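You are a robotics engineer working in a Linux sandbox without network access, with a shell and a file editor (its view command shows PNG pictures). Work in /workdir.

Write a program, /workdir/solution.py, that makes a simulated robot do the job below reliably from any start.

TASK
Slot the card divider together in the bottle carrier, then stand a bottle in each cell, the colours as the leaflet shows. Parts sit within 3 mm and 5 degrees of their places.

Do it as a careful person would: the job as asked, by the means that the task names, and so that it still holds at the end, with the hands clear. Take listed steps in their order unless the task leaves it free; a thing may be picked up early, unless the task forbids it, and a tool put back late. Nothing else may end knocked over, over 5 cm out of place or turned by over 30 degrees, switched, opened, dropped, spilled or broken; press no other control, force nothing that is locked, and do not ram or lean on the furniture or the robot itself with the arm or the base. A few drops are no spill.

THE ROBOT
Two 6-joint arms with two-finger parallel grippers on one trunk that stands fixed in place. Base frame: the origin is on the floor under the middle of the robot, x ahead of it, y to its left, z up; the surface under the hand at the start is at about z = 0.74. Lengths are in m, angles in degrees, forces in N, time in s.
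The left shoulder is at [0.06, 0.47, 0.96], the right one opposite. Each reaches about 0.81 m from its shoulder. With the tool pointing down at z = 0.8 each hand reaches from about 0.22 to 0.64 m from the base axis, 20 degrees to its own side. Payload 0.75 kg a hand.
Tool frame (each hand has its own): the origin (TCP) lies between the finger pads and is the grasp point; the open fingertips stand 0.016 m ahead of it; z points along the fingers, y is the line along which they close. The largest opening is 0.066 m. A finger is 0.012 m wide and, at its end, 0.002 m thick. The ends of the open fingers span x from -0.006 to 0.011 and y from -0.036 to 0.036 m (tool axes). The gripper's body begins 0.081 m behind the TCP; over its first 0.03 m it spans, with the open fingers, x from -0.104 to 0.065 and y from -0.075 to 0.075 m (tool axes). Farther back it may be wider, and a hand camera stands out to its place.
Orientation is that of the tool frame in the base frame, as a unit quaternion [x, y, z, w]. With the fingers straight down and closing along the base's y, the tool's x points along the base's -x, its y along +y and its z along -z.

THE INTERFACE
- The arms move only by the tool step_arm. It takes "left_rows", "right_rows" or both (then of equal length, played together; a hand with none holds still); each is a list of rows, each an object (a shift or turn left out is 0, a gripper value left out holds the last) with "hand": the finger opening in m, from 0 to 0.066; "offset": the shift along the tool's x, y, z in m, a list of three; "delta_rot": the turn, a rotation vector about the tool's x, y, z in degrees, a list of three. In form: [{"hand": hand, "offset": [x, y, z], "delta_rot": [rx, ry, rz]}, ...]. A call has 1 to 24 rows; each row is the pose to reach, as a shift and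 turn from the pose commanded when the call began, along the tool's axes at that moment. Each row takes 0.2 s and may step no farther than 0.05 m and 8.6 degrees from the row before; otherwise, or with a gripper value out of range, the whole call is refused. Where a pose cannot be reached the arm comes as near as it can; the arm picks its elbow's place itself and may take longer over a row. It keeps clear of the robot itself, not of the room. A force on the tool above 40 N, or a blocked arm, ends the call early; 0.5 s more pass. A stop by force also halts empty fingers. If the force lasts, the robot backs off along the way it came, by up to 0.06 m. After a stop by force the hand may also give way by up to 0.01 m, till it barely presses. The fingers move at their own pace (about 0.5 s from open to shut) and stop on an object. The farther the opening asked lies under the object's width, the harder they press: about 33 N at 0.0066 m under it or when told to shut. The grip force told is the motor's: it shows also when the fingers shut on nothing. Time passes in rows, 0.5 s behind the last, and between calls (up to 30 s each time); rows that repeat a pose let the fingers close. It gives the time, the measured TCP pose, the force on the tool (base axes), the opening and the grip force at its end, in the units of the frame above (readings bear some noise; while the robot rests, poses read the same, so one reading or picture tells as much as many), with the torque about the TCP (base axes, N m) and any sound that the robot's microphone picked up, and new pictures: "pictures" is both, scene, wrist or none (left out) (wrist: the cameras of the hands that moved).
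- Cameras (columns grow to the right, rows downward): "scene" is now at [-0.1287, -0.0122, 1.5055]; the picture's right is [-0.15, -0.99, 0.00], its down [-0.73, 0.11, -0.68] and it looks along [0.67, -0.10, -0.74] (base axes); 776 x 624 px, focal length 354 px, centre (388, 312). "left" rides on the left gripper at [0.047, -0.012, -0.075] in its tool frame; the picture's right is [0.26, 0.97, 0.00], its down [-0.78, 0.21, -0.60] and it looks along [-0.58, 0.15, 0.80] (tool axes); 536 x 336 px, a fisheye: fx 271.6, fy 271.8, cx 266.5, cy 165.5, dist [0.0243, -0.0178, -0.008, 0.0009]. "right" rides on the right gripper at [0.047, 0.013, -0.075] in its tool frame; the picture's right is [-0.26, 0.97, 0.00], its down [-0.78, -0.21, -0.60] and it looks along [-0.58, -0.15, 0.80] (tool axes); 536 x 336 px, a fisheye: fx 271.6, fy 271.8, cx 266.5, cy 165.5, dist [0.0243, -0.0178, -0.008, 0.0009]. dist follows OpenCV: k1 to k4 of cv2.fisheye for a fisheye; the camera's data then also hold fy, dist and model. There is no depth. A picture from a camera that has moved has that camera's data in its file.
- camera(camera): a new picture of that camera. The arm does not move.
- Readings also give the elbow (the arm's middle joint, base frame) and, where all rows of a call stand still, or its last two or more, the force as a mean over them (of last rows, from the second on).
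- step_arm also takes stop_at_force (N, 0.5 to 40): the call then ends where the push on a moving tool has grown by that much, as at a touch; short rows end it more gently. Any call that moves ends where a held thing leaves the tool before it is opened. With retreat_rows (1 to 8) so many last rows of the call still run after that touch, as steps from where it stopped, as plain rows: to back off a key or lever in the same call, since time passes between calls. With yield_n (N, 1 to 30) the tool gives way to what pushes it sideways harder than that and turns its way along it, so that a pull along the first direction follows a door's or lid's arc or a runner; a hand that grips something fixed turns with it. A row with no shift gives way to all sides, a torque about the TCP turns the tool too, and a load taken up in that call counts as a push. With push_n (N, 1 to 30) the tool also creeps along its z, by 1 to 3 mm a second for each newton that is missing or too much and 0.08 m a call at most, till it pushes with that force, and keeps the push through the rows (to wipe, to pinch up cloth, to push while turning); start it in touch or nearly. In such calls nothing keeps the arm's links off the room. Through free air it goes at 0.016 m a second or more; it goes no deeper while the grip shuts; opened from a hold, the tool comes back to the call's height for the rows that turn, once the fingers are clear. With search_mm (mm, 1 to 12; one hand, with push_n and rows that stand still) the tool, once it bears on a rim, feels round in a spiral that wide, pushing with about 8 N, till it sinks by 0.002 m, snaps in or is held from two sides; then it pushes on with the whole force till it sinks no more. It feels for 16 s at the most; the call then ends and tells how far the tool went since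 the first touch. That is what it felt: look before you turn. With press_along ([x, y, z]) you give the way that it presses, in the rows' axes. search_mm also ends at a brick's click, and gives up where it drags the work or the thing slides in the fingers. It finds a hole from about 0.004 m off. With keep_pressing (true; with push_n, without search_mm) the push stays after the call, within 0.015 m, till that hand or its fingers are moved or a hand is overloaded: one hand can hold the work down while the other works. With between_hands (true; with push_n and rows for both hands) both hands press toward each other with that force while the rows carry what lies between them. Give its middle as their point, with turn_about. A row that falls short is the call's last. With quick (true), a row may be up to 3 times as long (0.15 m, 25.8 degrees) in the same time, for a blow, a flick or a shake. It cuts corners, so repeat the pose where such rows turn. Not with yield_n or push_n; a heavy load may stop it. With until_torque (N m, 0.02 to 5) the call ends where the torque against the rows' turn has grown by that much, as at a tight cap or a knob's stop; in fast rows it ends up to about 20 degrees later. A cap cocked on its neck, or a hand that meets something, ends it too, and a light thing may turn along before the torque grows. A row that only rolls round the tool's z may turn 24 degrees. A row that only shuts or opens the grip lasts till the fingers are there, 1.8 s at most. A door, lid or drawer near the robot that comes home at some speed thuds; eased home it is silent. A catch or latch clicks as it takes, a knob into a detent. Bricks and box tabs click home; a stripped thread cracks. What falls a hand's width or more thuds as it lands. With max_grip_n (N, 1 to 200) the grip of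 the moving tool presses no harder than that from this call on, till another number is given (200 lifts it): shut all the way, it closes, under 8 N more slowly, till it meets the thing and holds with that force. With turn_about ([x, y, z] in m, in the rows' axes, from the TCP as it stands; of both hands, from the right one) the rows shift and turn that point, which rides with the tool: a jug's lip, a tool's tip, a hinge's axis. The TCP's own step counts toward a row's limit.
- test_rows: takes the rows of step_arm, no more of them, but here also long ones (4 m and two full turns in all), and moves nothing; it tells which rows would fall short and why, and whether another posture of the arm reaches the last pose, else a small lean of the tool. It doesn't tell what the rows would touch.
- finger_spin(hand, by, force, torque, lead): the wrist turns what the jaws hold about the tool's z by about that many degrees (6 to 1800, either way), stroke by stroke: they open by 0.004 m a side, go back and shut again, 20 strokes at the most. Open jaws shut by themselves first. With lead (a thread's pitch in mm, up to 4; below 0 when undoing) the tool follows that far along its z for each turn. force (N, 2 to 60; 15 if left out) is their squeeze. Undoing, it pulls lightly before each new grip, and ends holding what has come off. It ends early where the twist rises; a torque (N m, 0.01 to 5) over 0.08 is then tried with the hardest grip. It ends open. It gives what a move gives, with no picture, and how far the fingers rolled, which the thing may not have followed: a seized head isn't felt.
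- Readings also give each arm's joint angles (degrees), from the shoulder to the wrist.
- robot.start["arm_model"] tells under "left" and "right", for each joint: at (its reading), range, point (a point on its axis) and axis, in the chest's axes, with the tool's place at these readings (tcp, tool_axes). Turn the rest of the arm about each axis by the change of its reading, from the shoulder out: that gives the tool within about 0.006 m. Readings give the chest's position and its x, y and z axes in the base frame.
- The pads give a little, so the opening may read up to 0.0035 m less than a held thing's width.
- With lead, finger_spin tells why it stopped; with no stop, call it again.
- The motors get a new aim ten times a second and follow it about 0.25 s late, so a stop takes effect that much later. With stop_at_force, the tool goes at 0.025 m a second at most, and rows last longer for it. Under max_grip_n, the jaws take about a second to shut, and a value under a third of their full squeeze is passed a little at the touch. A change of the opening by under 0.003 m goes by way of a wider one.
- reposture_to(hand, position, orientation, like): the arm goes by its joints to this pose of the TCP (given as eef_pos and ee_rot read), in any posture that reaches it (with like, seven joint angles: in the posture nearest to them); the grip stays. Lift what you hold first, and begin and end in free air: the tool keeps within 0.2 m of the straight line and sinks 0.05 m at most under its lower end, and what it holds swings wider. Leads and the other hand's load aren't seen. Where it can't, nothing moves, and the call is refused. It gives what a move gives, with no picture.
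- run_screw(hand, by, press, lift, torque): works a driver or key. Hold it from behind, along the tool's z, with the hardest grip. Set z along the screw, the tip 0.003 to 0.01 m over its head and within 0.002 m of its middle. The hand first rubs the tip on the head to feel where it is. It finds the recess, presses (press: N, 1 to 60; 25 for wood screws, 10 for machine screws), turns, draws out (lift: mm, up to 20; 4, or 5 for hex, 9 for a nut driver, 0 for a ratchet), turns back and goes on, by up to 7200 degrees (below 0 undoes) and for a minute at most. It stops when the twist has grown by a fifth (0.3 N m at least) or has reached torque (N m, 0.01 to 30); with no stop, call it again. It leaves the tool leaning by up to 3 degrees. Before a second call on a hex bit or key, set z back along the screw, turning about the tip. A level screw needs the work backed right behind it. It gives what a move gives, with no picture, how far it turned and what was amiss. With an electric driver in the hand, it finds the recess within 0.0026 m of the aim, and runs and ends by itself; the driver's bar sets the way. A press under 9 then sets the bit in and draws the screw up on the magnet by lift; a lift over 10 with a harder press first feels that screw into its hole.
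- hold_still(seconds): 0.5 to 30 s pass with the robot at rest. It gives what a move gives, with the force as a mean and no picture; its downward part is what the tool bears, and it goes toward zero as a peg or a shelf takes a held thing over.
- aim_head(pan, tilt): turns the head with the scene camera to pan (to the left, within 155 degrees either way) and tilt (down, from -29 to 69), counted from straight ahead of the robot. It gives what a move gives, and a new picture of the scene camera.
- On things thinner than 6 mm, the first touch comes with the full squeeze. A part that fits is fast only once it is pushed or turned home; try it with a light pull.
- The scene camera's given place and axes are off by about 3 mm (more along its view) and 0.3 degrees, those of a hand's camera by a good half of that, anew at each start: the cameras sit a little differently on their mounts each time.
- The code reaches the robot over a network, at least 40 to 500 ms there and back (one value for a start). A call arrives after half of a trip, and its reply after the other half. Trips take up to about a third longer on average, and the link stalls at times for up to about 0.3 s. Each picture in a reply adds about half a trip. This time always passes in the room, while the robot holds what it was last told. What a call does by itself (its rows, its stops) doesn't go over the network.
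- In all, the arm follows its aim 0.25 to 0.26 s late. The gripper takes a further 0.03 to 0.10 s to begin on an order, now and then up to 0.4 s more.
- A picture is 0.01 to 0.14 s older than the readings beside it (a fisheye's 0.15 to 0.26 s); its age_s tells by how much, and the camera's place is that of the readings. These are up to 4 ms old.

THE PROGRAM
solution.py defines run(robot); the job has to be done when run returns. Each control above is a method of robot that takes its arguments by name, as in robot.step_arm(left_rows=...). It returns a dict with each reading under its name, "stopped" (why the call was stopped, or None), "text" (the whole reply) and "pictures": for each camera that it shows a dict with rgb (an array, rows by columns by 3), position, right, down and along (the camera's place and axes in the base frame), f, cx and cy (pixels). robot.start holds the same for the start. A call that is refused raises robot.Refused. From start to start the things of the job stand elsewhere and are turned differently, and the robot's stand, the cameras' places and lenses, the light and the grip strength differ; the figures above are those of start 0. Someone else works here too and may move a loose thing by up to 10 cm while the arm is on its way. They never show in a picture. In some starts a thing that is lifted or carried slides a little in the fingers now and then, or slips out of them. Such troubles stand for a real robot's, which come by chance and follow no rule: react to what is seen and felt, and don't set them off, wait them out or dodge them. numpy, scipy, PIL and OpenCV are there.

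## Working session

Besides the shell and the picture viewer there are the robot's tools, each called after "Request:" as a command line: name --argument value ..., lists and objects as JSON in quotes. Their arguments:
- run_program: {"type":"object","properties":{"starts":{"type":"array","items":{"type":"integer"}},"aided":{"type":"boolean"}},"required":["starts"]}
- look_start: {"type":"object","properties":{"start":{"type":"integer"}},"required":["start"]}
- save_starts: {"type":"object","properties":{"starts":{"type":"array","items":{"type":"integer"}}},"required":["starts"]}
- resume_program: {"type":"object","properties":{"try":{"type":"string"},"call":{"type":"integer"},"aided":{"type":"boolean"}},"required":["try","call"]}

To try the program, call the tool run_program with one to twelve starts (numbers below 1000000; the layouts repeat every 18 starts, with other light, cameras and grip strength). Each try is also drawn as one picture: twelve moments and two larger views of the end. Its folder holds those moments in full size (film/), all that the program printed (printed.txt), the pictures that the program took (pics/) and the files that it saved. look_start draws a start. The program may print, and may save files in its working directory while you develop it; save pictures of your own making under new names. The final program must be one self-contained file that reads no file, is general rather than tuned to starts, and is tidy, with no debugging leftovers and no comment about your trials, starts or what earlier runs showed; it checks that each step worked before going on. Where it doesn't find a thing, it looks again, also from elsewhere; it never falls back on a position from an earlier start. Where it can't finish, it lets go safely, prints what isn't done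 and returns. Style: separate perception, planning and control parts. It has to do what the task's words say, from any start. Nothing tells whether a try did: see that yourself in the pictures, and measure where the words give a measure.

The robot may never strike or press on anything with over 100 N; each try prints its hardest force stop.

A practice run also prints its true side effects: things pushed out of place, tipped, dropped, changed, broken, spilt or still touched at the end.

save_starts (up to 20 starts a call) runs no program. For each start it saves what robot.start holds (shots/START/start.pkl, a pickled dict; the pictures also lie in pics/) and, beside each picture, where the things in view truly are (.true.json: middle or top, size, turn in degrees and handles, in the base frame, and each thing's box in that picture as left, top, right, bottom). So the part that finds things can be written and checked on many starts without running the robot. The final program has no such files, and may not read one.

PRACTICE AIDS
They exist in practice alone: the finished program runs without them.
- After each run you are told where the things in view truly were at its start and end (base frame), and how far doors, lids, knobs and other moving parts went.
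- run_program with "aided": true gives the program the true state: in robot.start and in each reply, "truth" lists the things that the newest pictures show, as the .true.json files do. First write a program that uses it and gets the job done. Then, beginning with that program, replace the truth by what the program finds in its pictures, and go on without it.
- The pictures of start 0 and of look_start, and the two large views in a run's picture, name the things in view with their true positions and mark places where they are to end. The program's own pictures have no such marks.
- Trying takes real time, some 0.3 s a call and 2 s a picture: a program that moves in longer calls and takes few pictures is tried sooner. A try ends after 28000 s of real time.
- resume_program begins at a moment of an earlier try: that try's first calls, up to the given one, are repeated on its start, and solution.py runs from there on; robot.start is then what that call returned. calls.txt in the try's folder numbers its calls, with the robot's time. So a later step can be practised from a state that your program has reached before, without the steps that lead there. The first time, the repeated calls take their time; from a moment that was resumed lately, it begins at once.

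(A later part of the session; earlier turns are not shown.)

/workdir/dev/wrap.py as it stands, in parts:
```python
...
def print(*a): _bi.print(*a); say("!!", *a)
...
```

Request:
run_program --starts '[342,343,344,345,346,347,348,349,350,351,352,353]' --aided true

```text
start 342: the program ran to its end; ended at 1087 s after 453 calls; force stops 0; side effects: none; picture: runs/037_start342/film.png
truly, at the start (base frame, m): long divider strip middle [0.59, 0.28, 0.781], turned -90.0 degrees; short divider strip middle [0.45, 0.2, 0.781], turned 0.0 degrees; short divider strip middle [0.45, 0.27, 0.781], turned 0.0 degrees; short divider strip middle [0.45, 0.34, 0.781], turned 0.0 degrees; miniature bottle middle [0.623, -0.017, 0.809], turned 0.0 degrees; miniature bottle middle [0.443, -0.308, 0.809], turned -84.0 degrees; miniature bottle middle [0.475, -0.397, 0.809], turned -82.0 degrees; miniature bottle middle [0.536, -0.238, 0.809], turned -70.0 degrees; miniature bottle middle [0.635, -0.168, 0.809], turned 117.0 degrees; miniature bottle middle [0.262, -0.214, 0.809], turned 23.0 degrees; miniature bottle middle [0.356, -0.423, 0.809], turned -129.0 degrees; miniature bottle middle [0.293, -0.337, 0.809], turned 124.0 degrees; bottle carrier middle [0.465, 0.0, 0.769], turned -90.0 degrees
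truly, at the end (base frame, m): long divider strip middle [0.59, 0.28, 0.781], turned -90.0 degrees; short divider strip middle [0.45, 0.2, 0.781], turned 0.0 degrees; short divider strip middle [0.45, 0.27, 0.781], turned 0.0 degrees; short divider strip middle [0.45, 0.34, 0.781], turned 0.0 degrees; miniature bottle middle [0.623, -0.017, 0.809], turned 0.0 degrees; miniature bottle middle [0.443, -0.308, 0.809], turned -84.0 degrees; miniature bottle middle [0.475, -0.397, 0.809], turned -82.0 degrees; miniature bottle middle [0.536, -0.238, 0.809], turned -70.0 degrees; miniature bottle middle [0.702, -0.168, 0.801], turned 108.0 degrees; miniature bottle middle [0.262, -0.214, 0.809], turned 23.0 degrees; miniature bottle middle [0.356, -0.423, 0.809], turned -129.0 degrees; miniature bottle middle [0.293, -0.337, 0.809], turned 124.0 degrees; bottle carrier middle [0.465, 0.0, 0.769], turned -90.0 degrees; leaflet middle [0.798, -0.004, 0.873], turned -89.0 degrees
DROP amber bottle [ 633.7 -164.2]
Trouble: the right arm stopped: dev drop.
Trouble: no part found for the front cell 3.
Trouble: no part found for the front cell 3.
Trouble: no part found for the front cell 3.
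Trouble: no part found for the front cell 3.
Trouble: no part found for the front cell 3.

start 343: the program ran to its end; ended at 1257 s after 545 calls; force stops 0; side effects: none; picture: runs/037_start343/film.png
truly, at the start (base frame, m): long divider strip middle [0.59, 0.28, 0.781], turned -90.0 degrees; short divider strip middle [0.45, 0.2, 0.781], turned 0.0 degrees; short divider strip middle [0.45, 0.27, 0.781], turned 0.0 degrees; short divider strip middle [0.45, 0.34, 0.781], turned 0.0 degrees; miniature bottle middle [0.588, -0.142, 0.809], turned -107.0 degrees; miniature bottle middle [0.33, -0.125, 0.809], turned -29.0 degrees; miniature bottle middle [0.419, -0.223, 0.809], turned 77.0 degrees; miniature bottle middle [0.596, -0.074, 0.809], turned -4.0 degrees; miniature bottle middle [0.384, -0.506, 0.809], turned -108.0 degrees; miniature bottle middle [0.4, -0.383, 0.809], turned 31.0 degrees; miniature bottle middle [0.54, -0.284, 0.809], turned 173.0 degrees; miniature bottle middle [0.498, -0.191, 0.809], turned 0.0 degrees; bottle carrier middle [0.465, 0.0, 0.769], turned -90.0 degrees
truly, at the end (base frame, m): long divider strip middle [0.59, 0.28, 0.781], turned -90.0 degrees; short divider strip middle [0.45, 0.2, 0.781], turned 0.0 degrees; short divider strip middle [0.45, 0.27, 0.781], turned 0.0 degrees; short divider strip middle [0.45, 0.34, 0.781], turned 0.0 degrees; miniature bottle middle [0.588, -0.142, 0.809], turned -107.0 degrees; miniature bottle middle [0.328, -0.112, 0.809], turned -25.0 degrees; miniature bottle middle [0.205, -0.501, 0.761], turned -114.0 degrees; miniature bottle middle [0.596, -0.074, 0.809], turned -4.0 degrees; miniature bottle middle [0.384, -0.506, 0.809], turned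 -108.0 degrees; miniature bottle middle [0.49, 0.025, 0.815], turned 110.0 degrees; miniature bottle middle [0.54, -0.284, 0.809], turned 173.0 degrees; miniature bottle middle [0.498, -0.191, 0.809], turned 0.0 degrees; leaflet middle [0.77, 0.066, 0.873], turned -82.0 degrees; bottle carrier middle [0.465, 0.0, 0.769], turned -90.0 degrees
DROP amber bottle [ 404.3 -385.9]
Trouble: the right arm stopped: dev drop.
DROP green bottle [ 423.6 -224.8]
Trouble: the right arm stopped: dev drop.
Trouble: no part found for the front cell 2.
Trouble: no part found for the front cell 2.
Trouble: no part found for the front cell 2.
Trouble: no part found for the front cell 2.
Trouble: no part found for the front cell 2.

start 344: the program ran to its end; ended at 923 s after 477 calls; force stops 0; side effects: none; picture: runs/037_start344/film.png
truly, at the start (base frame, m): long divider strip middle [0.64, 0.23, 0.781], turned -90.0 degrees; short divider strip middle [0.5, 0.15, 0.781], turned 0.0 degrees; short divider strip middle [0.5, 0.22, 0.781], turned 0.0 degrees; short divider strip middle [0.5, 0.29, 0.781], turned 0.0 degrees; miniature bottle middle [0.307, -0.08, 0.809], turned -123.0 degrees; miniature bottle middle [0.31, -0.488, 0.809], turned 117.0 degrees; miniature bottle middle [0.445, -0.258, 0.809], turned 84.0 degrees; miniature bottle middle [0.255, -0.311, 0.809], turned 91.0 degrees; miniature bottle middle [0.383, -0.018, 0.809], turned 80.0 degrees; miniature bottle middle [0.566, -0.45, 0.809], turned 98.0 degrees; miniature bottle middle [0.521, -0.55, 0.809], turned 82.0 degrees; miniature bottle middle [0.655, 0.011, 0.809], turned 137.0 degrees; bottle carrier middle [0.515, -0.05, 0.769], turned -90.0 degrees
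truly, at the end (base frame, m): long divider strip middle [0.64, 0.23, 0.781], turned -90.0 degrees; short divider strip middle [0.5, 0.15, 0.781], turned 0.0 degrees; short divider strip middle [0.5, 0.22, 0.781], turned 0.0 degrees; short divider strip middle [0.5, 0.29, 0.781], turned 0.0 degrees; miniature bottle middle [0.538, -0.125, 0.815], turned -163.0 degrees; miniature bottle middle [0.354, 0.09, 0.809], turned 151.0 degrees; miniature bottle middle [0.541, -0.075, 0.815], turned 64.0 degrees; miniature bottle middle [0.382, -0.004, 0.809], turned 71.0 degrees; miniature bottle middle [0.54, -0.024, 0.815], turned 128.0 degrees; miniature bottle middle [0.566, -0.45, 0.809], turned 98.0 degrees; miniature bottle middle [0.54, 0.026, 0.815], turned -141.0 degrees; miniature bottle middle [0.687, -0.075, 0.762], turned -142.0 degrees; bottle carrier middle [0.515, -0.05, 0.769], turned -90.0 degrees; leaflet middle [0.834, -0.08, 0.873], turned -90.0 degrees
DROP amber bottle [392.2 -17.6]
Trouble: the right arm stopped: dev drop.
DROP green bottle [ 266.  -309.4]
Trouble: the right arm stopped: dev drop.
DROP blue bottle [664.6  12.3]
Trouble: the left arm stopped: dev drop.
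DROP clear bottle [ 319.6 -488.1]
Trouble: the right arm stopped: dev drop.
FOUR DROPS OK

start 345: the program ran to its end; ended at 711 s after 395 calls; force stops 0; side effects: mini clear was dropped, not set down; mini brown was dropped, not set down; mini green was dropped, not set down; picture: runs/037_start345/film.png
truly, at the start (base frame, m): long divider strip middle [0.59, 0.28, 0.781], turned -90.0 degrees; short divider strip middle [0.45, 0.2, 0.781], turned 0.0 degrees; short divider strip middle [0.45, 0.27, 0.781], turned 0.0 degrees; short divider strip middle [0.45, 0.34, 0.781], turned 0.0 degrees; miniature bottle middle [0.281, 0.02, 0.809], turned 177.0 degrees; miniature bottle middle [0.455, -0.331, 0.809], turned -168.0 degrees; miniature bottle middle [0.49, -0.503, 0.809], turned 80.0 degrees; miniature bottle middle [0.56, -0.439, 0.809], turned -155.0 degrees; miniature bottle middle [0.283, -0.373, 0.809], turned 108.0 degrees; miniature bottle middle [0.546, -0.342, 0.809], turned 28.0 degrees; miniature bottle middle [0.582, -0.206, 0.809], turned -82.0 degrees; miniature bottle middle [0.359, -0.199, 0.809], turned -75.0 degrees; bottle carrier middle [0.465, 0.0, 0.769], turned -90.0 degrees; leaflet middle [0.778, 0.07, 0.873], turned -96.0 degrees
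truly, at the end (base frame, m): long divider strip middle [0.59, 0.28, 0.781], turned -90.0 degrees; short divider strip middle [0.45, 0.2, 0.781], turned 0.0 degrees; short divider strip middle [0.45, 0.27, 0.781], turned 0.0 degrees; short divider strip middle [0.45, 0.34, 0.781], turned 0.0 degrees; miniature bottle middle [0.281, 0.02, 0.809], turned 177.0 degrees; miniature bottle middle [0.487, -0.074, 0.815], turned 77.0 degrees; miniature bottle middle [0.49, -0.024, 0.815], turned 100.0 degrees; miniature bottle middle [0.56, -0.439, 0.809], turned -155.0 degrees; miniature bottle middle [0.283, -0.373, 0.809], turned 108.0 degrees; miniature bottle middle [0.49, 0.025, 0.815], turned 38.0 degrees; miniature bottle middle [0.582, -0.206, 0.809], turned -82.0 degrees; miniature bottle middle [0.491, 0.075, 0.815], turned -85.0 degrees; bottle carrier middle [0.465, 0.0, 0.769], turned -90.0 degrees; leaflet middle [0.778, 0.07, 0.873], turned -96.0 degrees
DROP amber bottle [ 548.2 -340. ]
Trouble: the right arm stopped: dev drop.
DROP green bottle [ 492.9 -502.1]
Trouble: the right arm stopped: dev drop.
DROP blue bottle [ 362.4 -198.4]
Trouble: the left arm stopped: dev drop.
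DROP clear bottle [ 459.5 -329.6]
Trouble: the right arm stopped: dev drop.
FOUR DROPS OK

start 346: the program ran to its end; ended at 748 s after 418 calls; force stops 0; side effects: none; picture: runs/037_start346/film.png
truly, at the start (base frame, m): long divider strip middle [0.59, 0.28, 0.781], turned -90.0 degrees; short divider strip middle [0.45, 0.2, 0.781], turned 0.0 degrees; short divider strip middle [0.45, 0.27, 0.781], turned 0.0 degrees; short divider strip middle [0.45, 0.34, 0.781], turned 0.0 degrees; miniature bottle middle [0.299, -0.018, 0.809], turned -102.0 degrees; miniature bottle middle [0.313, -0.328, 0.809], turned 128.0 degrees; miniature bottle middle [0.435, -0.36, 0.809], turned 16.0 degrees; miniature bottle middle [0.426, -0.251, 0.809], turned 110.0 degrees; miniature bottle middle [0.212, -0.419, 0.809], turned -114.0 degrees; miniature bottle middle [0.512, -0.224, 0.809], turned 56.0 degrees; miniature bottle middle [0.591, -0.222, 0.809], turned 41.0 degrees; miniature bottle middle [0.601, -0.087, 0.809], turned -92.0 degrees; bottle carrier middle [0.465, 0.0, 0.769], turned -90.0 degrees
truly, at the end (base frame, m): long divider strip middle [0.59, 0.28, 0.781], turned -90.0 degrees; short divider strip middle [0.45, 0.2, 0.781], turned 0.0 degrees; short divider strip middle [0.45, 0.27, 0.781], turned 0.0 degrees; short divider strip middle [0.45, 0.34, 0.781], turned 0.0 degrees; miniature bottle middle [0.299, -0.018, 0.809], turned -102.0 degrees; miniature bottle middle [0.488, -0.075, 0.815], turned 117.0 degrees; miniature bottle middle [0.489, -0.024, 0.815], turned 7.0 degrees; miniature bottle middle [0.426, -0.251, 0.809], turned 110.0 degrees; miniature bottle middle [0.212, -0.419, 0.809], turned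 -114.0 degrees; miniature bottle middle [0.488, 0.026, 0.815], turned 37.0 degrees; miniature bottle middle [0.591, -0.222, 0.809], turned 41.0 degrees; miniature bottle middle [0.49, 0.074, 0.815], turned -33.0 degrees; bottle carrier middle [0.465, 0.0, 0.769], turned -90.0 degrees; leaflet middle [0.8, -0.075, 0.873], turned -89.0 degrees
DROP amber bottle [ 514.  -221.4]
Trouble: the right arm stopped: dev drop.
DROP green bottle [ 435.3 -357.9]
Trouble: the right arm stopped: dev drop.
DROP blue bottle [603. -85.]
Trouble: the right arm stopped: dev drop.
DROP clear bottle [ 314.3 -325.8]
Trouble: the right arm stopped: dev drop.
FOUR DROPS OK

start 347: the program ran to its end; ended at 793 s after 398 calls; force stops 0; side effects: none; picture: runs/037_start347/film.png
truly, at the start (base frame, m): long divider strip middle [0.69, 0.33, 0.781], turned -90.0 degrees; short divider strip middle [0.55, 0.25, 0.781], turned 0.0 degrees; short divider strip middle [0.55, 0.32, 0.781], turned 0.0 degrees; short divider strip middle [0.55, 0.39, 0.781], turned 0.0 degrees; miniature bottle middle [0.42, -0.082, 0.809], turned 140.0 degrees; miniature bottle middle [0.716, -0.059, 0.809], turned -24.0 degrees; miniature bottle middle [0.618, -0.307, 0.809], turned 81.0 degrees; miniature bottle middle [0.471, -0.24, 0.809], turned -164.0 degrees; miniature bottle middle [0.526, -0.149, 0.809], turned -125.0 degrees; miniature bottle middle [0.392, -0.191, 0.809], turned 89.0 degrees; miniature bottle middle [0.481, -0.422, 0.809], turned 13.0 degrees; miniature bottle middle [0.794, -0.309, 0.809], turned -161.0 degrees; bottle carrier middle [0.565, 0.05, 0.769], turned -90.0 degrees
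truly, at the end (base frame, m): long divider strip middle [0.69, 0.33, 0.781], turned -90.0 degrees; short divider strip middle [0.55, 0.25, 0.781], turned 0.0 degrees; short divider strip middle [0.55, 0.32, 0.781], turned 0.0 degrees; short divider strip middle [0.55, 0.39, 0.781], turned 0.0 degrees; miniature bottle middle [0.589, -0.023, 0.815], turned 67.0 degrees; miniature bottle middle [0.716, -0.059, 0.809], turned -24.0 degrees; miniature bottle middle [0.589, 0.025, 0.815], turned 68.0 degrees; miniature bottle middle [0.471, -0.24, 0.809], turned -164.0 degrees; miniature bottle middle [0.59, 0.074, 0.815], turned -126.0 degrees; miniature bottle middle [0.392, -0.191, 0.809], turned 89.0 degrees; miniature bottle middle [0.59, 0.126, 0.815], turned 124.0 degrees; miniature bottle middle [0.794, -0.309, 0.809], turned -161.0 degrees; bottle carrier middle [0.565, 0.05, 0.769], turned -90.0 degrees; leaflet middle [0.869, 0.053, 0.873], turned -92.0 degrees
DROP amber bottle [ 526.4 -146.6]
Trouble: the right arm stopped: dev drop.
DROP green bottle [ 618.9 -304.4]
Trouble: the right arm stopped: dev drop.
DROP blue bottle [ 481.9 -420.3]
Trouble: the right arm stopped: dev drop.
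DROP clear bottle [419.9 -79.6]
Trouble: the right arm stopped: dev drop.
FOUR DROPS OK

start 348: the program ran to its end; ended at 1082 s after 514 calls; force stops 0; side effects: mini blue is still touched; picture: runs/037_start348/film.png
truly, at the start (base frame, m): long divider strip middle [0.69, 0.28, 0.781], turned -90.0 degrees; short divider strip middle [0.55, 0.2, 0.781], turned 0.0 degrees; short divider strip middle [0.55, 0.27, 0.781], turned 0.0 degrees; short divider strip middle [0.55, 0.34, 0.781], turned 0.0 degrees; miniature bottle middle [0.556, -0.206, 0.809], turned -174.0 degrees; miniature bottle middle [0.616, -0.328, 0.809], turned -87.0 degrees; miniature bottle middle [0.671, -0.222, 0.809], turned -26.0 degrees; miniature bottle middle [0.436, -0.442, 0.809], turned 102.0 degrees; miniature bottle middle [0.511, -0.284, 0.809], turned 70.0 degrees; miniature bottle middle [0.615, -0.418, 0.809], turned 66.0 degrees; miniature bottle middle [0.4, -0.188, 0.809], turned 161.0 degrees; miniature bottle middle [0.485, 0.152, 0.809], turned -35.0 degrees; bottle carrier middle [0.565, 0.0, 0.769], turned -90.0 degrees
truly, at the end (base frame, m): long divider strip middle [0.69, 0.28, 0.781], turned -90.0 degrees; short divider strip middle [0.55, 0.2, 0.781], turned 0.0 degrees; short divider strip middle [0.55, 0.27, 0.781], turned 0.0 degrees; short divider strip middle [0.55, 0.34, 0.781], turned 0.0 degrees; miniature bottle middle [0.588, -0.073, 0.815], turned -61.0 degrees; miniature bottle middle [0.358, -0.001, 0.809], turned 7.0 degrees; miniature bottle middle [0.671, -0.222, 0.809], turned -26.0 degrees; miniature bottle middle [0.59, -0.024, 0.815], turned 92.0 degrees; miniature bottle middle [0.589, 0.024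, 0.815], turned 180.0 degrees; miniature bottle middle [0.615, -0.418, 0.809], turned 66.0 degrees; miniature bottle middle [0.59, 0.074, 0.815], turned 131.0 degrees; miniature bottle middle [0.191, 0.093, 0.759], turned 0.0 degrees; bottle carrier middle [0.565, 0.0, 0.769], turned -90.0 degrees; leaflet middle [0.835, 0.077, 0.873], turned -88.0 degrees
DROP amber bottle [ 513.1 -279.8]
Trouble: the right arm stopped: dev drop.
DROP green bottle [ 437.4 -438. ]
Trouble: the right arm stopped: dev drop.
DROP blue bottle [487.4 155.3]
Trouble: the left arm stopped: dev drop.
DROP clear bottle [ 618.9 -324.6]
Trouble: the right arm stopped: dev drop.
FOUR DROPS OK

start 349: the program ran to its end; ended at 897 s after 483 calls; force stops 0; side effects: none; picture: runs/037_start349/film.png
truly, at the start (base frame, m): long divider strip middle [0.64, 0.23, 0.781], turned -90.0 degrees; short divider strip middle [0.5, 0.15, 0.781], turned 0.0 degrees; short divider strip middle [0.5, 0.22, 0.781], turned 0.0 degrees; short divider strip middle [0.5, 0.29, 0.781], turned 0.0 degrees; miniature bottle middle [0.249, -0.348, 0.809], turned -130.0 degrees; miniature bottle middle [0.572, -0.562, 0.809], turned 137.0 degrees; miniature bottle middle [0.324, -0.54, 0.809], turned 123.0 degrees; miniature bottle middle [0.626, -0.171, 0.809], turned -13.0 degrees; miniature bottle middle [0.391, -0.132, 0.809], turned -117.0 degrees; miniature bottle middle [0.595, -0.369, 0.809], turned -168.0 degrees; miniature bottle middle [0.448, -0.258, 0.809], turned 130.0 degrees; miniature bottle middle [0.305, -0.227, 0.809], turned -77.0 degrees; bottle carrier middle [0.515, -0.05, 0.769], turned -90.0 degrees
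truly, at the end (base frame, m): long divider strip middle [0.64, 0.23, 0.781], turned -90.0 degrees; short divider strip middle [0.5, 0.15, 0.781], turned 0.0 degrees; short divider strip middle [0.5, 0.22, 0.781], turned 0.0 degrees; short divider strip middle [0.5, 0.29, 0.781], turned 0.0 degrees; miniature bottle middle [0.249, -0.348, 0.809], turned -130.0 degrees; miniature bottle middle [0.541, -0.124, 0.815], turned 166.0 degrees; miniature bottle middle [0.541, -0.074, 0.815], turned 141.0 degrees; miniature bottle middle [0.626, -0.171, 0.809], turned -13.0 degrees; miniature bottle middle [0.539, -0.024, 0.815], turned -161.0 degrees; miniature bottle middle [0.595, -0.369, 0.809], turned -168.0 degrees; miniature bottle middle [0.448, -0.258, 0.809], turned 130.0 degrees; miniature bottle middle [0.539, 0.025, 0.815], turned -19.0 degrees; bottle carrier middle [0.516, -0.05, 0.769], turned -90.0 degrees; leaflet middle [0.785, -0.048, 0.873], turned -86.0 degrees
DROP amber bottle [ 397.3 -129.9]
Trouble: the right arm stopped: dev drop.
Trouble: the left arm stopped: out of reach.
DROP green bottle [ 328.4 -537.9]
Trouble: the right arm stopped: dev drop.
DROP blue bottle [ 310.8 -225.2]
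Trouble: the right arm stopped: dev drop.
Trouble: the right arm stopped: stopped in row 9 (right hand): the held thing left the tool; the commanded pose is now the measured one.
DROP clear bottle [ 576.8 -561.3]
Trouble: the right arm stopped: dev drop.
FOUR DROPS OK

start 350: the program ran to its end; ended at 867 s after 390 calls; force stops 0; side effects: none; picture: runs/037_start350/film.png
truly, at the start (base frame, m): long divider strip middle [0.59, 0.18, 0.781], turned -90.0 degrees; short divider strip middle [0.45, 0.1, 0.781], turned 0.0 degrees; short divider strip middle [0.45, 0.17, 0.781], turned 0.0 degrees; short divider strip middle [0.45, 0.24, 0.781], turned 0.0 degrees; miniature bottle middle [0.285, -0.098, 0.809], turned 90.0 degrees; miniature bottle middle [0.357, -0.344, 0.809], turned -5.0 degrees; miniature bottle middle [0.553, -0.518, 0.809], turned 11.0 degrees; miniature bottle middle [0.587, -0.322, 0.809], turned -165.0 degrees; miniature bottle middle [0.591, -0.238, 0.809], turned 85.0 degrees; miniature bottle middle [0.462, -0.426, 0.809], turned -119.0 degrees; miniature bottle middle [0.713, -0.407, 0.809], turned -46.0 degrees; miniature bottle middle [0.354, 0.022, 0.809], turned 102.0 degrees; bottle carrier middle [0.465, -0.1, 0.769], turned -90.0 degrees
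truly, at the end (base frame, m): long divider strip middle [0.59, 0.18, 0.781], turned -90.0 degrees; short divider strip middle [0.45, 0.1, 0.781], turned 0.0 degrees; short divider strip middle [0.45, 0.17, 0.781], turned 0.0 degrees; short divider strip middle [0.45, 0.24, 0.781], turned 0.0 degrees; miniature bottle middle [0.488, -0.175, 0.815], turned 60.0 degrees; miniature bottle middle [0.328, 0.061, 0.809], turned 14.0 degrees; miniature bottle middle [0.49, -0.123, 0.815], turned 49.0 degrees; miniature bottle middle [0.587, -0.322, 0.809], turned -165.0 degrees; miniature bottle middle [0.49, -0.075, 0.815], turned 104.0 degrees; miniature bottle middle [0.462, -0.426, 0.809], turned -119.0 degrees; miniature bottle middle [0.713, -0.407, 0.809], turned -46.0 degrees; miniature bottle middle [0.49, -0.026, 0.815], turned 142.0 degrees; bottle carrier middle [0.465, -0.1, 0.769], turned -90.0 degrees; leaflet middle [0.776, -0.142, 0.873], turned -89.0 degrees
DROP amber bottle [ 594.1 -239.2]
Trouble: the right arm stopped: dev drop.
DROP green bottle [ 556.1 -520.4]
Trouble: the right arm stopped: dev drop.
DROP blue bottle [357.3  19.6]
Trouble: the left arm stopped: dev drop.
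DROP clear bottle [ 361.1 -347. ]
Trouble: the right arm stopped: dev drop.
FOUR DROPS OK

start 351: the program ran to its end; ended at 1022 s after 467 calls; force stops 0; side effects: none; picture: runs/037_start351/film.png
truly, at the start (base frame, m): long divider strip middle [0.59, 0.38, 0.781], turned -90.0 degrees; short divider strip middle [0.45, 0.3, 0.781], turned 0.0 degrees; short divider strip middle [0.45, 0.37, 0.781], turned 0.0 degrees; short divider strip middle [0.45, 0.44, 0.781], turned 0.0 degrees; miniature bottle middle [0.243, -0.149, 0.809], turned 91.0 degrees; miniature bottle middle [0.332, 0.09, 0.809], turned -131.0 degrees; miniature bottle middle [0.711, -0.323, 0.809], turned -35.0 degrees; miniature bottle middle [0.59, -0.088, 0.809], turned -14.0 degrees; miniature bottle middle [0.543, -0.153, 0.809], turned 178.0 degrees; miniature bottle middle [0.498, -0.399, 0.809], turned -157.0 degrees; miniature bottle middle [0.234, -0.062, 0.809], turned 81.0 degrees; miniature bottle middle [0.682, -0.142, 0.809], turned -118.0 degrees; bottle carrier middle [0.465, 0.1, 0.769], turned -90.0 degrees
truly, at the end (base frame, m): long divider strip middle [0.59, 0.38, 0.781], turned -90.0 degrees; short divider strip middle [0.45, 0.3, 0.781], turned 0.0 degrees; short divider strip middle [0.45, 0.37, 0.781], turned 0.0 degrees; short divider strip middle [0.45, 0.44, 0.781], turned 0.0 degrees; miniature bottle middle [0.49, 0.024, 0.815], turned 140.0 degrees; miniature bottle middle [0.332, 0.09, 0.809], turned -131.0 degrees; miniature bottle middle [0.809, -0.34, 0.762], turned -128.0 degrees; miniature bottle middle [0.49, 0.076, 0.815], turned 25.0 degrees; miniature bottle middle [0.331, -0.122, 0.809], turned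 -166.0 degrees; miniature bottle middle [0.49, 0.124, 0.815], turned -102.0 degrees; miniature bottle middle [0.49, 0.174, 0.815], turned 111.0 degrees; miniature bottle middle [0.686, -0.143, 0.809], turned -121.0 degrees; bottle carrier middle [0.465, 0.1, 0.769], turned -90.0 degrees; leaflet middle [0.787, 0.125, 0.873], turned -94.0 degrees
DROP amber bottle [ 544.5 -150.2]
Trouble: the right arm stopped: dev drop.
DROP green bottle [ 711.3 -321.3]
Trouble: the right arm stopped: dev drop.
DROP blue bottle [235.  -58.8]
Trouble: the left arm stopped: dev drop.
DROP clear bottle [ 244.  -146.4]
Trouble: the left arm stopped: dev drop.
FOUR DROPS OK

start 352: the program ran to its end; ended at 915 s after 439 calls; force stops 0; side effects: none; picture: runs/037_start352/film.png
truly, at the start (base frame, m): long divider strip middle [0.64, 0.23, 0.781], turned -90.0 degrees; short divider strip middle [0.5, 0.15, 0.781], turned 0.0 degrees; short divider strip middle [0.5, 0.22, 0.781], turned 0.0 degrees; short divider strip middle [0.5, 0.29, 0.781], turned 0.0 degrees; miniature bottle middle [0.55, -0.342, 0.809], turned -122.0 degrees; miniature bottle middle [0.638, -0.557, 0.809], turned 147.0 degrees; miniature bottle middle [0.397, -0.512, 0.809], turned -106.0 degrees; miniature bottle middle [0.642, -0.232, 0.809], turned 166.0 degrees; miniature bottle middle [0.686, -0.109, 0.809], turned 98.0 degrees; miniature bottle middle [0.508, -0.427, 0.809], turned 166.0 degrees; miniature bottle middle [0.382, -0.351, 0.809], turned -114.0 degrees; miniature bottle middle [0.426, -0.208, 0.809], turned 79.0 degrees; bottle carrier middle [0.515, -0.05, 0.769], turned -90.0 degrees
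truly, at the end (base frame, m): long divider strip middle [0.64, 0.23, 0.781], turned -90.0 degrees; short divider strip middle [0.5, 0.15, 0.781], turned 0.0 degrees; short divider strip middle [0.5, 0.22, 0.781], turned 0.0 degrees; short divider strip middle [0.5, 0.29, 0.781], turned 0.0 degrees; miniature bottle middle [0.55, -0.342, 0.809], turned -122.0 degrees; miniature bottle middle [0.539, -0.124, 0.815], turned -173.0 degrees; miniature bottle middle [0.358, -0.004, 0.809], turned -169.0 degrees; miniature bottle middle [0.54, -0.074, 0.815], turned -173.0 degrees; miniature bottle middle [0.54, -0.024, 0.815], turned 98.0 degrees; miniature bottle middle [0.508, -0.427, 0.809], turned 166.0 degrees; miniature bottle middle [0.54, 0.025, 0.815], turned 35.0 degrees; miniature bottle middle [0.267, -0.154, 0.809], turned 87.0 degrees; bottle carrier middle [0.515, -0.05, 0.769], turned -90.0 degrees; leaflet middle [0.846, -0.046, 0.873], turned -90.0 degrees
DROP amber bottle [ 689.1 -106.5]
Trouble: the right arm stopped: dev drop.
DROP green bottle [ 397.9 -507.5]
Trouble: the right arm stopped: dev drop.
DROP blue bottle [ 427.9 -203.8]
Trouble: the right arm stopped: dev drop.
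DROP clear bottle [ 639.7 -554.1]
Trouble: the right arm stopped: dev drop.
FOUR DROPS OK

start 353: the program ran to its end; ended at 1373 s after 549 calls; force stops 0; side effects: mini green is still touched; picture: runs/037_start353/film.png
truly, at the start (base frame, m): long divider strip middle [0.59, 0.23, 0.781], turned -90.0 degrees; short divider strip middle [0.45, 0.15, 0.781], turned 0.0 degrees; short divider strip middle [0.45, 0.22, 0.781], turned 0.0 degrees; short divider strip middle [0.45, 0.29, 0.781], turned 0.0 degrees; miniature bottle middle [0.625, -0.108, 0.809], turned 23.0 degrees; miniature bottle middle [0.538, -0.373, 0.809], turned 23.0 degrees; miniature bottle middle [0.292, -0.325, 0.809], turned 51.0 degrees; miniature bottle middle [0.402, -0.296, 0.809], turned -82.0 degrees; miniature bottle middle [0.628, -0.335, 0.809], turned -32.0 degrees; miniature bottle middle [0.476, -0.507, 0.809], turned 175.0 degrees; miniature bottle middle [0.294, -0.13, 0.809], turned -30.0 degrees; miniature bottle middle [0.28, -0.023, 0.809], turned -99.0 degrees; bottle carrier middle [0.465, -0.05, 0.769], turned -90.0 degrees
truly, at the end (base frame, m): long divider strip middle [0.59, 0.23, 0.781], turned -90.0 degrees; short divider strip middle [0.45, 0.15, 0.781], turned 0.0 degrees; short divider strip middle [0.45, 0.22, 0.781], turned 0.0 degrees; short divider strip middle [0.45, 0.29, 0.781], turned 0.0 degrees; miniature bottle middle [0.625, -0.108, 0.809], turned 23.0 degrees; miniature bottle middle [0.538, -0.373, 0.809], turned 23.0 degrees; miniature bottle middle [0.229, -0.3, 0.798], turned 59.0 degrees; miniature bottle middle [0.402, -0.297, 0.809], turned -82.0 degrees; miniature bottle middle [0.49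, -0.025, 0.815], turned 76.0 degrees; miniature bottle middle [0.476, -0.507, 0.809], turned 175.0 degrees; miniature bottle middle [0.294, -0.13, 0.809], turned -30.0 degrees; miniature bottle middle [0.28, -0.023, 0.809], turned -99.0 degrees; leaflet middle [0.79, -0.107, 0.873], turned -86.0 degrees; bottle carrier middle [0.465, -0.05, 0.769], turned -90.0 degrees; notebook middle [0.78, 0.5, 0.746], turned -98.0 degrees
DROP amber bottle [ 625.9 -336.7]
Trouble: the right arm stopped: dev drop.
DROP green bottle [ 289.3 -328.6]
Trouble: the right arm stopped: dev drop.
Trouble: no part found for the front cell 2.
Trouble: no part found for the front cell 2.
Trouble: no part found for the front cell 2.
Trouble: no part found for the front cell 2.
Trouble: no part found for the front cell 2.
```

```bash
cd /workdir; cat dev/dryA.out | paste - - | cut -c1-90 | sort | uniq -c | awk '{print $2,$11,$13}' | tr '\n' ';'; echo; cat dev/bench.py dev/bench_hook.py dev/replay.py | cut -c1-240; for s in 344 348 351; do echo == $s; grep -E "PLAN|DRAG|DROP" runs/037_start$s/trace.txt | cut -c1-130 | tail -9; done; python3 - <<'E'
import pickle
for s in (342,343,344,348,351,353):
    _,L=pickle.load(open(f'runs/037_start{s}/log.pkl','rb'))
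    for e in L[::-1]:
        t=[x for x in (e[2].get('truth') or []) if x['tilt']>10 and 'bottle' in x['name']] if isinstance(e[2],dict) else []
        if t: print(s,t);break
_,L=pickle.load(open(f'runs/037_start349/log.pkl','rb'))
for e in L:
    if 'out of reach' in e[2]['text']: print([l for l in e[2]['text'].split('\n') if 'reach' in l or 'eef_pos' in l])
E
grep -B7 "out of reach" runs/037_start349/trace.txt | cut -c1-200
```

```text
Done: 1 672;Done: 10 673;Done: 11 730;Done: 12 708;Done: 13 754;Done: 14 626;Done: 15 739;Done: 16 675;Done: 17 676;Done: 2 766;Done: 3 658;Done: 4 679;Done: 5 732;Done: 6 834;Done: 7 761;Done: 8 745;Done: 9 703;
"""bench.py [swivel deg] [kinds]: refit stored looks with current source; errors against truth by class"""
from lib import *
from multiprocessing import Pool
import collections,os
cv2.setNumThreads(1)
SW=float(sys.argv[1]) if len(sys.argv)>1 else 0;SEL=sys.argv[2].split(',') if len(sys.argv)>2 else None
RUNS=[r.split('/')[-2] for r in sorted(glob.glob('/workdir/runs/%s/looks.pkl'%os.environ.get('R','010*')))]
def one(a):
    run,e=a;views,things,plays,others,sought=revive(e['args']);b=things[0];car=[t for t in others if t.kind=='carrier'][0]
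    held=b in plays[0].members;z=b.pose[2,3]-TABLE;cls=('hover' if z>.04 and car in things else 'incell' if car in things else 'carried') if held else 'seat' if car in things else 'take'
    if SW and cls not in('hover','carried'):return
    exec(open('/workdir/dev/bench_hook.py').read(),globals(),locals_:=dict(locals()));ok=locals_['ok']
    tr=lambda t:min([x for x in e['truth'] if KIND.get(x['name'])==t.kind] or [None],key=lambda x:x and np.linalg.norm(carry(t.pose,Z*SIZE[t.kind][2]/2)-x['centre']))
    x,c=tr(b),tr(car)
    if not x or not c:return
    err=(carry(b.pose,Z*SIZE[b.kind][2]/2)-x['centre']-np.r_[car.pose[:2,3]-c['centre'][:2],0])/MM
    return (cls,b.colour or b.kind),(np.hypot(*err[:2]),abs(err[2]),abs(lean(b.pose)/DEG-x['tilt']),ok,support(views,b,others,0),support(views,b,others,1)),f"{run}:{e['n']}"
if __name__=='__main__':
    J=[(r,e) for r in RUNS for e in looks(r) if e['what']=='look' and (t:=e['args'][1][0])['kind'] in('bottle','long','short') and (not SEL or t['kind'] in SEL or t['colour'] in SEL)]
    D=collections.defaultdict(list)
    with Pool(2) as p:
        for r in p.imap(one,J,8):
            if r:D[r[0]].append(r[1:])
    for k in sorted(D):
        v=np.array([x[0] for x in D[k]]);bad=[x[1][4:].replace('start','')+'(%.0f,%.0f,%.0f)'%x[0][:3] for x in D[k] if x[0][0]>2.6 or x[0][1]>4 or x[0][2]>2.5 or not x[0][3]]
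        print('%-7s %-5s n%3d xy %.2f/%.1f z %.1f/%.1f tilt %.1f/%.1f fail %d sup %.2f %.2f'%(*k,len(v),np.sqrt((v[:,0]**2).mean()),v[:,0].max(),v[:,1].mean(),v[:,1].max(),v[:,2].mean(),v[:,2].max(),(v[:,3]==0).sum(),*v[:,4:].mean(0)),len(b
if held and b.kind=='bottle':
    lp=plays[-1];tool=pose(lp.pivot,unit(lp.spread[:3,:3].T).T)
    if SW: b.pose=twisted(b.pose,np.r_[0,0,0,np.cos(e['n']),np.sin(e['n']),0]*SW*DEG,lp.pivot)
    lp.spread[:,4]=unit(lp.spread[:,4])*1.8*DEG
ok=locate(views,things,plays,others,sought)
if cls=='hover' and b.kind=='bottle':
    oo=list(others);oo.remove(b);len(views)>1 and find_swing(views,b,oo)
"""replay.py RUN...: replays a run with its own solution.py and stores every locate()/take_stock() input in RUN/looks.pkl"""
import sys,pickle,cv2,types,numpy as np,os
class Stop(BaseException):pass
class Replay:
    class Refused(Exception):pass
    def __init__(s,run): s.run=run;s.start,s.log=pickle.load(open(run+'/log.pkl','rb'));s.i=0;s.n=0;s.names=sorted((f for f in os.listdir(run+'/pics') if f.endswith('png') and not f.startswith('000')),key=lambda f:int(f.split('_')[0]))
    def __getattr__(s,name):
        def call(**k):
            if s.i>=min(len(s.log),int(os.environ.get("UPTO",99999))) or s.log[s.i][0]!=name: print('diverged',s.i,name);raise Stop
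            o=s.log[s.i][2];s.i+=1
            if isinstance(o,str):raise s.Refused(o)
            s.n+=1;o=dict(o,pictures={c:dict(p) for c,p in o['pictures'].items()})
            for c,p in o['pictures'].items():
                f=f'/workdir/{s.run}/pics/'+s.names.pop(0);assert c in f;p['rgb']=cv2.imread(f)[...,::-1].copy();s.last=f
            return o
        return call
for run in sys.argv[1:]:
    m=types.ModuleType('sol');sys.modules['sol']=m;exec(compile(open(run+'/solution.py').read(),'sol','exec'),m.__dict__);R=Replay(run);out=[]
    vi=m.View.__init__
    def init(s,*a,vi=vi,**k):vi(s,*a,**k);s.file=R.last
    m.View.__init__=init
    def dump(x,ids):
        if isinstance(x,(list,tuple)):return [dump(y,ids) for y in x]
        if isinstance(x,m.Play):return dict(T='play',members=dump(x.members,ids),spread=x.spread.copy(),pivot=x.pivot.copy())
        if id(x) not in ids:
            ids[id(x)]=dict(T='thing',kind=x.kind,pose=x.pose.copy(),colour=x.colour) if isinstance(x,m.Thing) else dict(T='view',file=x.file,pose=x.pose.copy(),balls=x.balls,opening=x.opening,lens={k:v for k,v in vars(x.lens).items() if k!
        return ids[id(x)]
    loc=m.locate
    def locate(*a,loc=loc,**k):
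        e=dict(n=R.n,what='look',args=dump(a[:5],{}),truth=list(m._D.fresh),carrier=dump(m._D.job.table.carrier,{}));e['ok']=loc(*a,**k);e['after']=dump(a[:5],{});out.append(e);return e['ok']
    m.locate=locate
    fp=m.Table.take_stock
    def take_stock(t,views,*a,fp=fp):
        out.append(dict(n=R.n,what='parts',args=dump([views,t.things(*t.loose),m._D.job.scene],{}),truth=[t for e in R.log[max(R.i-90,0):R.i] if isinstance(e[2],dict) for t in e[2].get('truth') or []]));return fp(t,views,*a)
    m.Table.take_stock=take_stock
    def plan_step(chains,t,*a,ps=m.plan_step):
        out.append(dict(n=R.n,what='plan',errors=[c.errors.copy() for c in chains],spots=a[0],table=dump([[t.carrier,t.mat or t.carrier,t.leaflet],t.stands,t.loose,[[p.part] if p.part else [] for p in t.places]],{}),colours=[p.colour for p 
    m.plan_step=plan_step
    so=sys.stdout;sys.stdout=open(os.devnull,'w')
    try:m.run(R,'/tmp/replay.txt',None);sys.stdout=so
    except Stop:sys.stdout=so;print(run,'diverged at',R.n,'of',len(R.log))
    pickle.dump(out,open(run+'/looks.pkl','wb'));print(run,len(out),[e['n'] for e in out if not e.get('ok',1)])
== 344
[347 695s] PLAN 0.1s ('blue bottle', array([361.3,  95.3, 900.5]), 'back cell 1', [('left', 35, 0.7)])
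[370 724s] PLAN 2.4s ('clear bottle', array([ 319.2, -487. ,  740. ]), 'back cell 4', [('right', 35, 1.0)])
[379 742s] !! DROP clear bottle [ 319.6 -488.1]
[410 796s] PLAN 2.1s ('clear bottle', array([ 343.2, -474.3,  762.5]), None, [('right', 90, 2.9), ('left', 35, 0.2)])
[419 831s] PLAN 0.5s ('clear bottle', array([ 344.8, -475. ,  924.4]), None, [('right', 90, 0.6), ('left', 35, 0.2)])
[430 851s] PLAN 2.2s ('clear bottle', array([359.8,  -1.8, 942.2]), 'back cell 4', [('left', 35, 0.5), ('right', 35, 0.7)])
[440 866s] PLAN 2.8s ('clear bottle', array([315.7, -78.8, 740. ]), 'back cell 4', [('right', 35, 0.8)])
[450 888s] PLAN 0.1s ('clear bottle', array([315.3, -79.1, 900.8]), 'back cell 4', [('right', 35, 0.4)])
[475 920s] !! FOUR DROPS OK
== 348
[411 855s] PLAN 1.8s ('clear bottle', array([ 445.2, -443.8,  762.6]), None, [('right', 90, 2.4), ('left', 35, 0.2)])
[421 907s] PLAN 0.4s ('clear bottle', array([ 445.2, -445.9,  923.8]), None, [('right', 90, 0.6), ('left', 35, 0.2)])
[432 928s] PLAN 1.8s ('clear bottle', array([360.3,  -1.5, 941.3]), 'back cell 4', [('left', 35, 0.4), ('right', 42, 1.2)])
[442 943s] PLAN 1.9s ('clear bottle', array([ 390.3, -284.6,  763.1]), None, [('right', 90, 2.4), ('left', 35, 0.2)])
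[451 962s] PLAN 0.4s ('clear bottle', array([ 390.4, -286.9,  924.5]), None, [('right', 90, 0.6), ('left', 35, 0.2)])
[465 992s] PLAN 1.9s ('clear bottle', array([359.3,  -0.3, 937.3]), 'back cell 4', [('left', 35, 0.3), ('right', 42, 1.3)])
[476 1013s] PLAN 3.1s ('clear bottle', array([271.1, -89.3, 740. ]), 'back cell 4', [('right', 42, 1.3)])
[488 1044s] PLAN 0.1s ('clear bottle', array([271.5, -88.1, 899.4]), 'back cell 4', [('right', 42, 0.7)])
[512 1079s] !! FOUR DROPS OK
== 351
[265 574s] PLAN 3.8s ('blue bottle', array([234.2, -57.9, 740. ]), 'back cell 1', [('left', 35, 0.8)])
[273 590s] !! DROP blue bottle [235.  -58.8]
[330 721s] PLAN 3.1s ('blue bottle', array([234.6, -59.1, 740. ]), 'back cell 1', [('left', 35, 0.8)])
[339 753s] PLAN 0.2s ('blue bottle', array([236.4, -57.4, 900.8]), 'back cell 1', [('left', 35, 0.5)])
[363 790s] PLAN 2.6s ('clear bottle', array([ 243.6, -144.7,  740. ]), 'back cell 4', [('left', 35, 1.1)])
[375 822s] !! DROP clear bottle [ 244.  -146.4]
[432 947s] PLAN 2.4s ('clear bottle', array([ 242.2, -143.8,  740. ]), 'back cell 4', [('left', 35, 1.1)])
[441 980s] PLAN 0.2s ('clear bottle', array([ 243.8, -145.1,  900.6]), 'back cell 4', [('left', 35, 0.8)])
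[465 1019s] !! FOUR DROPS OK
342 [{'name': 'miniature bottle', 'centre': [0.702, -0.168, 0.801], 'size': [0.044, 0.044, 0.138], 'yaw': 108.0, 'tilt': 47, 'foot_top_z': [0.733, 0.868]}]
343 [{'name': 'miniature bottle', 'centre': [0.205, -0.501, 0.761], 'size': [0.044, 0.044, 0.138], 'yaw': -114.0, 'tilt': 90, 'foot_top_z': [0.736, 0.787]}]
344 [{'name': 'miniature bottle', 'centre': [0.687, -0.075, 0.762], 'size': [0.044, 0.044, 0.138], 'yaw': -142.0, 'tilt': 90, 'foot_top_z': [0.736, 0.788]}]
348 [{'name': 'miniature bottle', 'centre': [0.191, 0.093, 0.759], 'size': [0.044, 0.044, 0.138], 'yaw': 0.0, 'tilt': 90, 'foot_top_z': [0.734, 0.785]}]
351 [{'name': 'miniature bottle', 'centre': [0.809, -0.34, 0.762], 'size': [0.044, 0.044, 0.138], 'yaw': -128.0, 'tilt': 90, 'foot_top_z': [0.731, 0.793]}]
353 [{'name': 'miniature bottle', 'centre': [0.229, -0.3, 0.798], 'size': [0.044, 0.044, 0.138], 'yaw': 59.0, 'tilt': 51, 'foot_top_z': [0.734, 0.861]}]
['left_eef_pos: [0.2143, 0.0366, 0.832]', "left hand out of reach, approached as far as the arm can: row 7 (row 7: the arm would meet the robot's body; short by 0.013 m and 0.0 degrees)", 'right_eef_pos: [0.3129, -0.5626, 1.0745]']
[100 195s]     green bottle [ 632.9 -170.3] err[ 0.2  0.1 -0.5] lean 0.0/0
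[100 195s]     green bottle [ 329.2 -538.7] err[-1.5  0.7 -0.5] lean 0.0/0
[100 195s]     clear bottle [ 251.  -355.8] err[-4.6 -8.4 -0.5] lean 0.0/0
[100 195s]     clear bottle [ 577.8 -561.6] err[-0.9 -0.2 -0.5] lean 0.0/0
[100 195s] PLAN 2.6s ('amber bottle', array([196.2, -36.6, 761.4]), None, [('left', 66, 11.3), ('right', 35, 0.4)])
[101 212s]     mv l 18 [219.4  39.1 932. ] e [-0.3 -1.3  0.5 -0.1 -0.2  0.1] F [3.0, -3.3, -0.9] q [ -58.   20.   93.  -35.   67. -127.]
[103 213s]   look True amber bottle [0.92] err[ 0.7  4.8 -1.4] lean 90.0/90 moved [-0.1 -0.2  0.3 -0.  -0.  -0. ] [ 1.6  1.3 -0.2  0.   0.   0.5]
[104 215s] !! Trouble: the left arm stopped: out of reach.
```

```bash
cd /workdir && export OMP_NUM_THREADS=1; (UPTO=330 python3 dev/replay.py runs/037_start342 runs/037_start343 runs/037_start353 > /tmp/rp1.out 2>&1 &) ; python3 dev/replay.py runs/037_start344 runs/037_start348 runs/037_start351; sleep 20; cat /tmp/rp1.out; cat dev/cl3.py | cut -c1-260 | head -30; grep -n "def revive" -A14 dev/lib.py | cut -c1-200;  sed -n '/^class Level/,/^def has_room/p' src/d_survey.py
```

```text
runs/037_start344 129 []
runs/037_start348 139 []
runs/037_start351 129 []
runs/037_start342 diverged at 330 of 453
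runs/037_start342 106 []
runs/037_start343 diverged at 330 of 545
runs/037_start343 98 []
runs/037_start353 diverged at 330 of 549
runs/037_start353 97 []
from cl2 import *
import lib
g,k,mid=map(float,sys.argv[1:4])
h0=lib.hidden
class P:
    def solids(s):return [(pose([-0.13, 0, 0.785]), np.array([0.3, 0.55, 0.04]), 0)]
lib.hidden=lambda eye,p,things,balls=None:h0(eye,p,[*things,P()],balls)
for name,(views,others,scene,c) in cases():
    for v in (*views,scene):v.channels[-1]=v.channels[-1]*g-k*np.abs(np.log((v.colours.mean(2)+.12)/(mid+.12)))
    print(name,g,k,*rate(views,scene,others,c),flush=True)
35:def revive(x,ids=None):
36-    if ids is None:
37-        ids={'o':[]}
38-        if isinstance(x,list):ids['o']=revive(x[3] if len(x)==5 else x[1],ids)
39-    if isinstance(x,list):return [revive(y,ids) for y in x]
40-    if x['T']=='play':return Play(revive(x['members'],ids),x['spread'],x['pivot'])
41-    if id(x) not in ids:
42-        if x['T']=='thing':ids[id(x)]=Thing(x['kind'],x['pose'],x['colour'])
43-        else:
44-            L=Lens.__new__(Lens);L.__dict__.update(x['lens'],masks={});v=ids[id(x)]=View(spoil(cv2.imread(x['file'])[...,::-1],x['file']),L,x['pose'],ids['o'],x['balls'],x['opening']);v.file=x['fil
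45-    return ids[id(x)]
46-def looks(run): return pickle.load(open(f'/workdir/runs/{run}/looks.pkl','rb'))
47-def plan_state(run,e):
48-    st=pickle.load(open(f'/workdir/runs/{run}/log.pkl','rb'))[0];ch=[Chain(s,st) for s in SIDES];t=Table()
49-    for c,x in zip(ch,e['errors']):c.errors=x.copy()
class Level:
    """The edges of several views laid on one level plane, in which the tops of standing things are matched."""

    def __init__(self, views, height, others):
        axes = [np.arange(low, high, GRID) for low, high in WORK_AREA.T]
        self.spots = np.stack(np.broadcast_arrays(axes[0][:, None], axes[1], height), -1)
        self.layers = []
        for view in views:
            sparse = self.spots[1::3, 1::3]
            seen = view.sees(sparse.reshape(-1, 3), others).reshape(sparse.shape[:2])
            seen = cv2.resize(np.float32(seen), self.spots.shape[1::-1])
            self.layers.append((view, np.float32(view.project(self.spots)), seen))

    def matches(self, model, turns, count):
        """Copies of the model where its top fits best, tried at so many turns within a half turn."""
        corners, tint, _ = patches(model)[0]
        corners, slopes, cover = corners @ model.pose[:3, :3].T, 0, 0
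        for view, pixels, seen in self.layers:
            from_above = cv2.remap(view.channels[CHANNELS.index(tint)], pixels, None, cv2.INTER_LINEAR)
            slope = np.array(np.gradient(from_above))
            slopes, cover = slopes + seen * slope / (np.hypot(*slope) + CONTRAST), cover + seen
        points, tangents = contour(corners, 10 * Z, 0.05 * GRID)
        if model.kind == "carrier":
            inner = contour(patches(model)[1][0], 10 * Z, 0.05 * GRID)
            points, tangents = np.r_[points, inner[0]], np.r_[tangents, -inner[1]]
        yaws, scores = np.arange(turns) * np.pi / turns, []
        for turn in rot(Z, yaws):
            cells, inward = np.rint(points @ turn.T / GRID).astype(int)[:, :2], np.cross(tangents, Z) @ turn.T
            half = np.abs(cells).max(0)
            kernels = np.zeros((*(2 * half + 1), 3), np.float32)
            np.add.at(kernels, tuple((cells + half).T), (inward + Z) / len(points))
            along_x, along_y, seen = (cv2.filter2D(image, -1, kernels[..., k], borderType=cv2.BORDER_CONSTANT)
                                      for k, image in enumerate((*slopes, cover)))
            scores.append((along_x + along_y) / (seen + 0.5))
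        best = np.max(scores, axis=0)
        peaks = np.argwhere(best == maximum_filter(best, 15))
        peaks = tuple(peaks[np.argsort(-best[tuple(peaks.T)])[:count]].T)
        moves = pose(self.spots[peaks] * [1, 1, 0], rot(Z, yaws[np.argmax([score[peaks] for score in scores], 0)]))
        return [replace(model, pose=move @ model.pose) for move in moves]


def nearest_views(views, spots, others, count=4):
    """The views that show one of the spots, as far as they are among the nearest."""
    spots = np.atleast_2d(spots)
    showing = [view for view in views if view.sees(spots, others).any()]
    return sorted(showing, key=lambda view: np.linalg.norm(view.eye - spots.mean(0)))[:count]


def likeness(views, thing, others):
    """How well the views agree that the thing is where its pose says, from 0 to 1."""
    if thing.kind == "bottle" and cap_colour(views, thing, others) != thing.colour:
        return 0.0
    if thing.colour == "clear":
        return support(views, thing, others)
    return (support(views, thing, others, 0) + support(views, thing, others, 1)) / 2


def refined(views, thing, others):
    """A copy of the thing, fitted to the views where it stands."""
    twin = replace(thing)
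    fit(views, [twin], [sliding(twin, 3 * MM, 2 * DEG * (twin.kind != "bottle"))], others)
    return twin


def confirm(views, scene, candidates, others):
    """The candidates that both the hands' views and the scene view bear out, fitted, the best founded first."""
    rated = []
    for thing in candidates:
        ridge = thing.top + np.outer([-0.4, 0, 0.4], thing.pose[:3, 0]) * SIZE[thing.kind][0] * (thing.kind in STRIPS)
        near = nearest_views(views, ridge, others)
        if not near:
            continue
        thing = refined(near, thing, others)
        rating = likeness(near, thing, others)
        if scene.sees(ridge, others).any():
            rating = (rating + likeness([scene], refined([scene], thing, others), others)) / 2
        else:
            rating *= 0.85 * (len(near) > 1)
        rated.append(((rating - LEAST_LIKENESS[thing.kind]) * SIZE[thing.kind][0], thing))
    return [thing for merit, thing in sorted(rated, key=lambda pair: -pair[0]) if merit > 0]


def apart(candidates, distance):
    """The candidates without those that stand within the distance of an earlier one."""
    kept = []
    for thing in candidates:
        if all(flat_distance(thing.pose, other.pose) > distance for other in kept):
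            kept.append(thing)
    return kept


def find_carrier(views):
    """The carrier, its x axis toward the robot's right, or None."""
    model = Thing("carrier", on_table(0, 0, height=SIZE["mat"][2]))
    carrier = max((refined(views, guess, []) for guess in Level(views, model.top[2], []).matches(model, 60, 4)),
                  key=lambda guess: likeness(views, guess, []))
    if carrier.pose[1, 0] > 0:
        carrier.pose = carrier.pose @ HALF_TURN
    return carrier if likeness(views, carrier, []) > LEAST_SUPPORT else None


def find_mat(views, carrier):
    mat = Thing("mat", shifted(carrier.pose, -Z * SIZE["mat"][2]))
    fit(views, [mat], [sliding(mat, 0.015, 4 * DEG)], [carrier])
    return mat if support(views, mat, [carrier]) > 0.5 else None


def has_room(thing, others, doubt=8 * MM, share=1.0):
```

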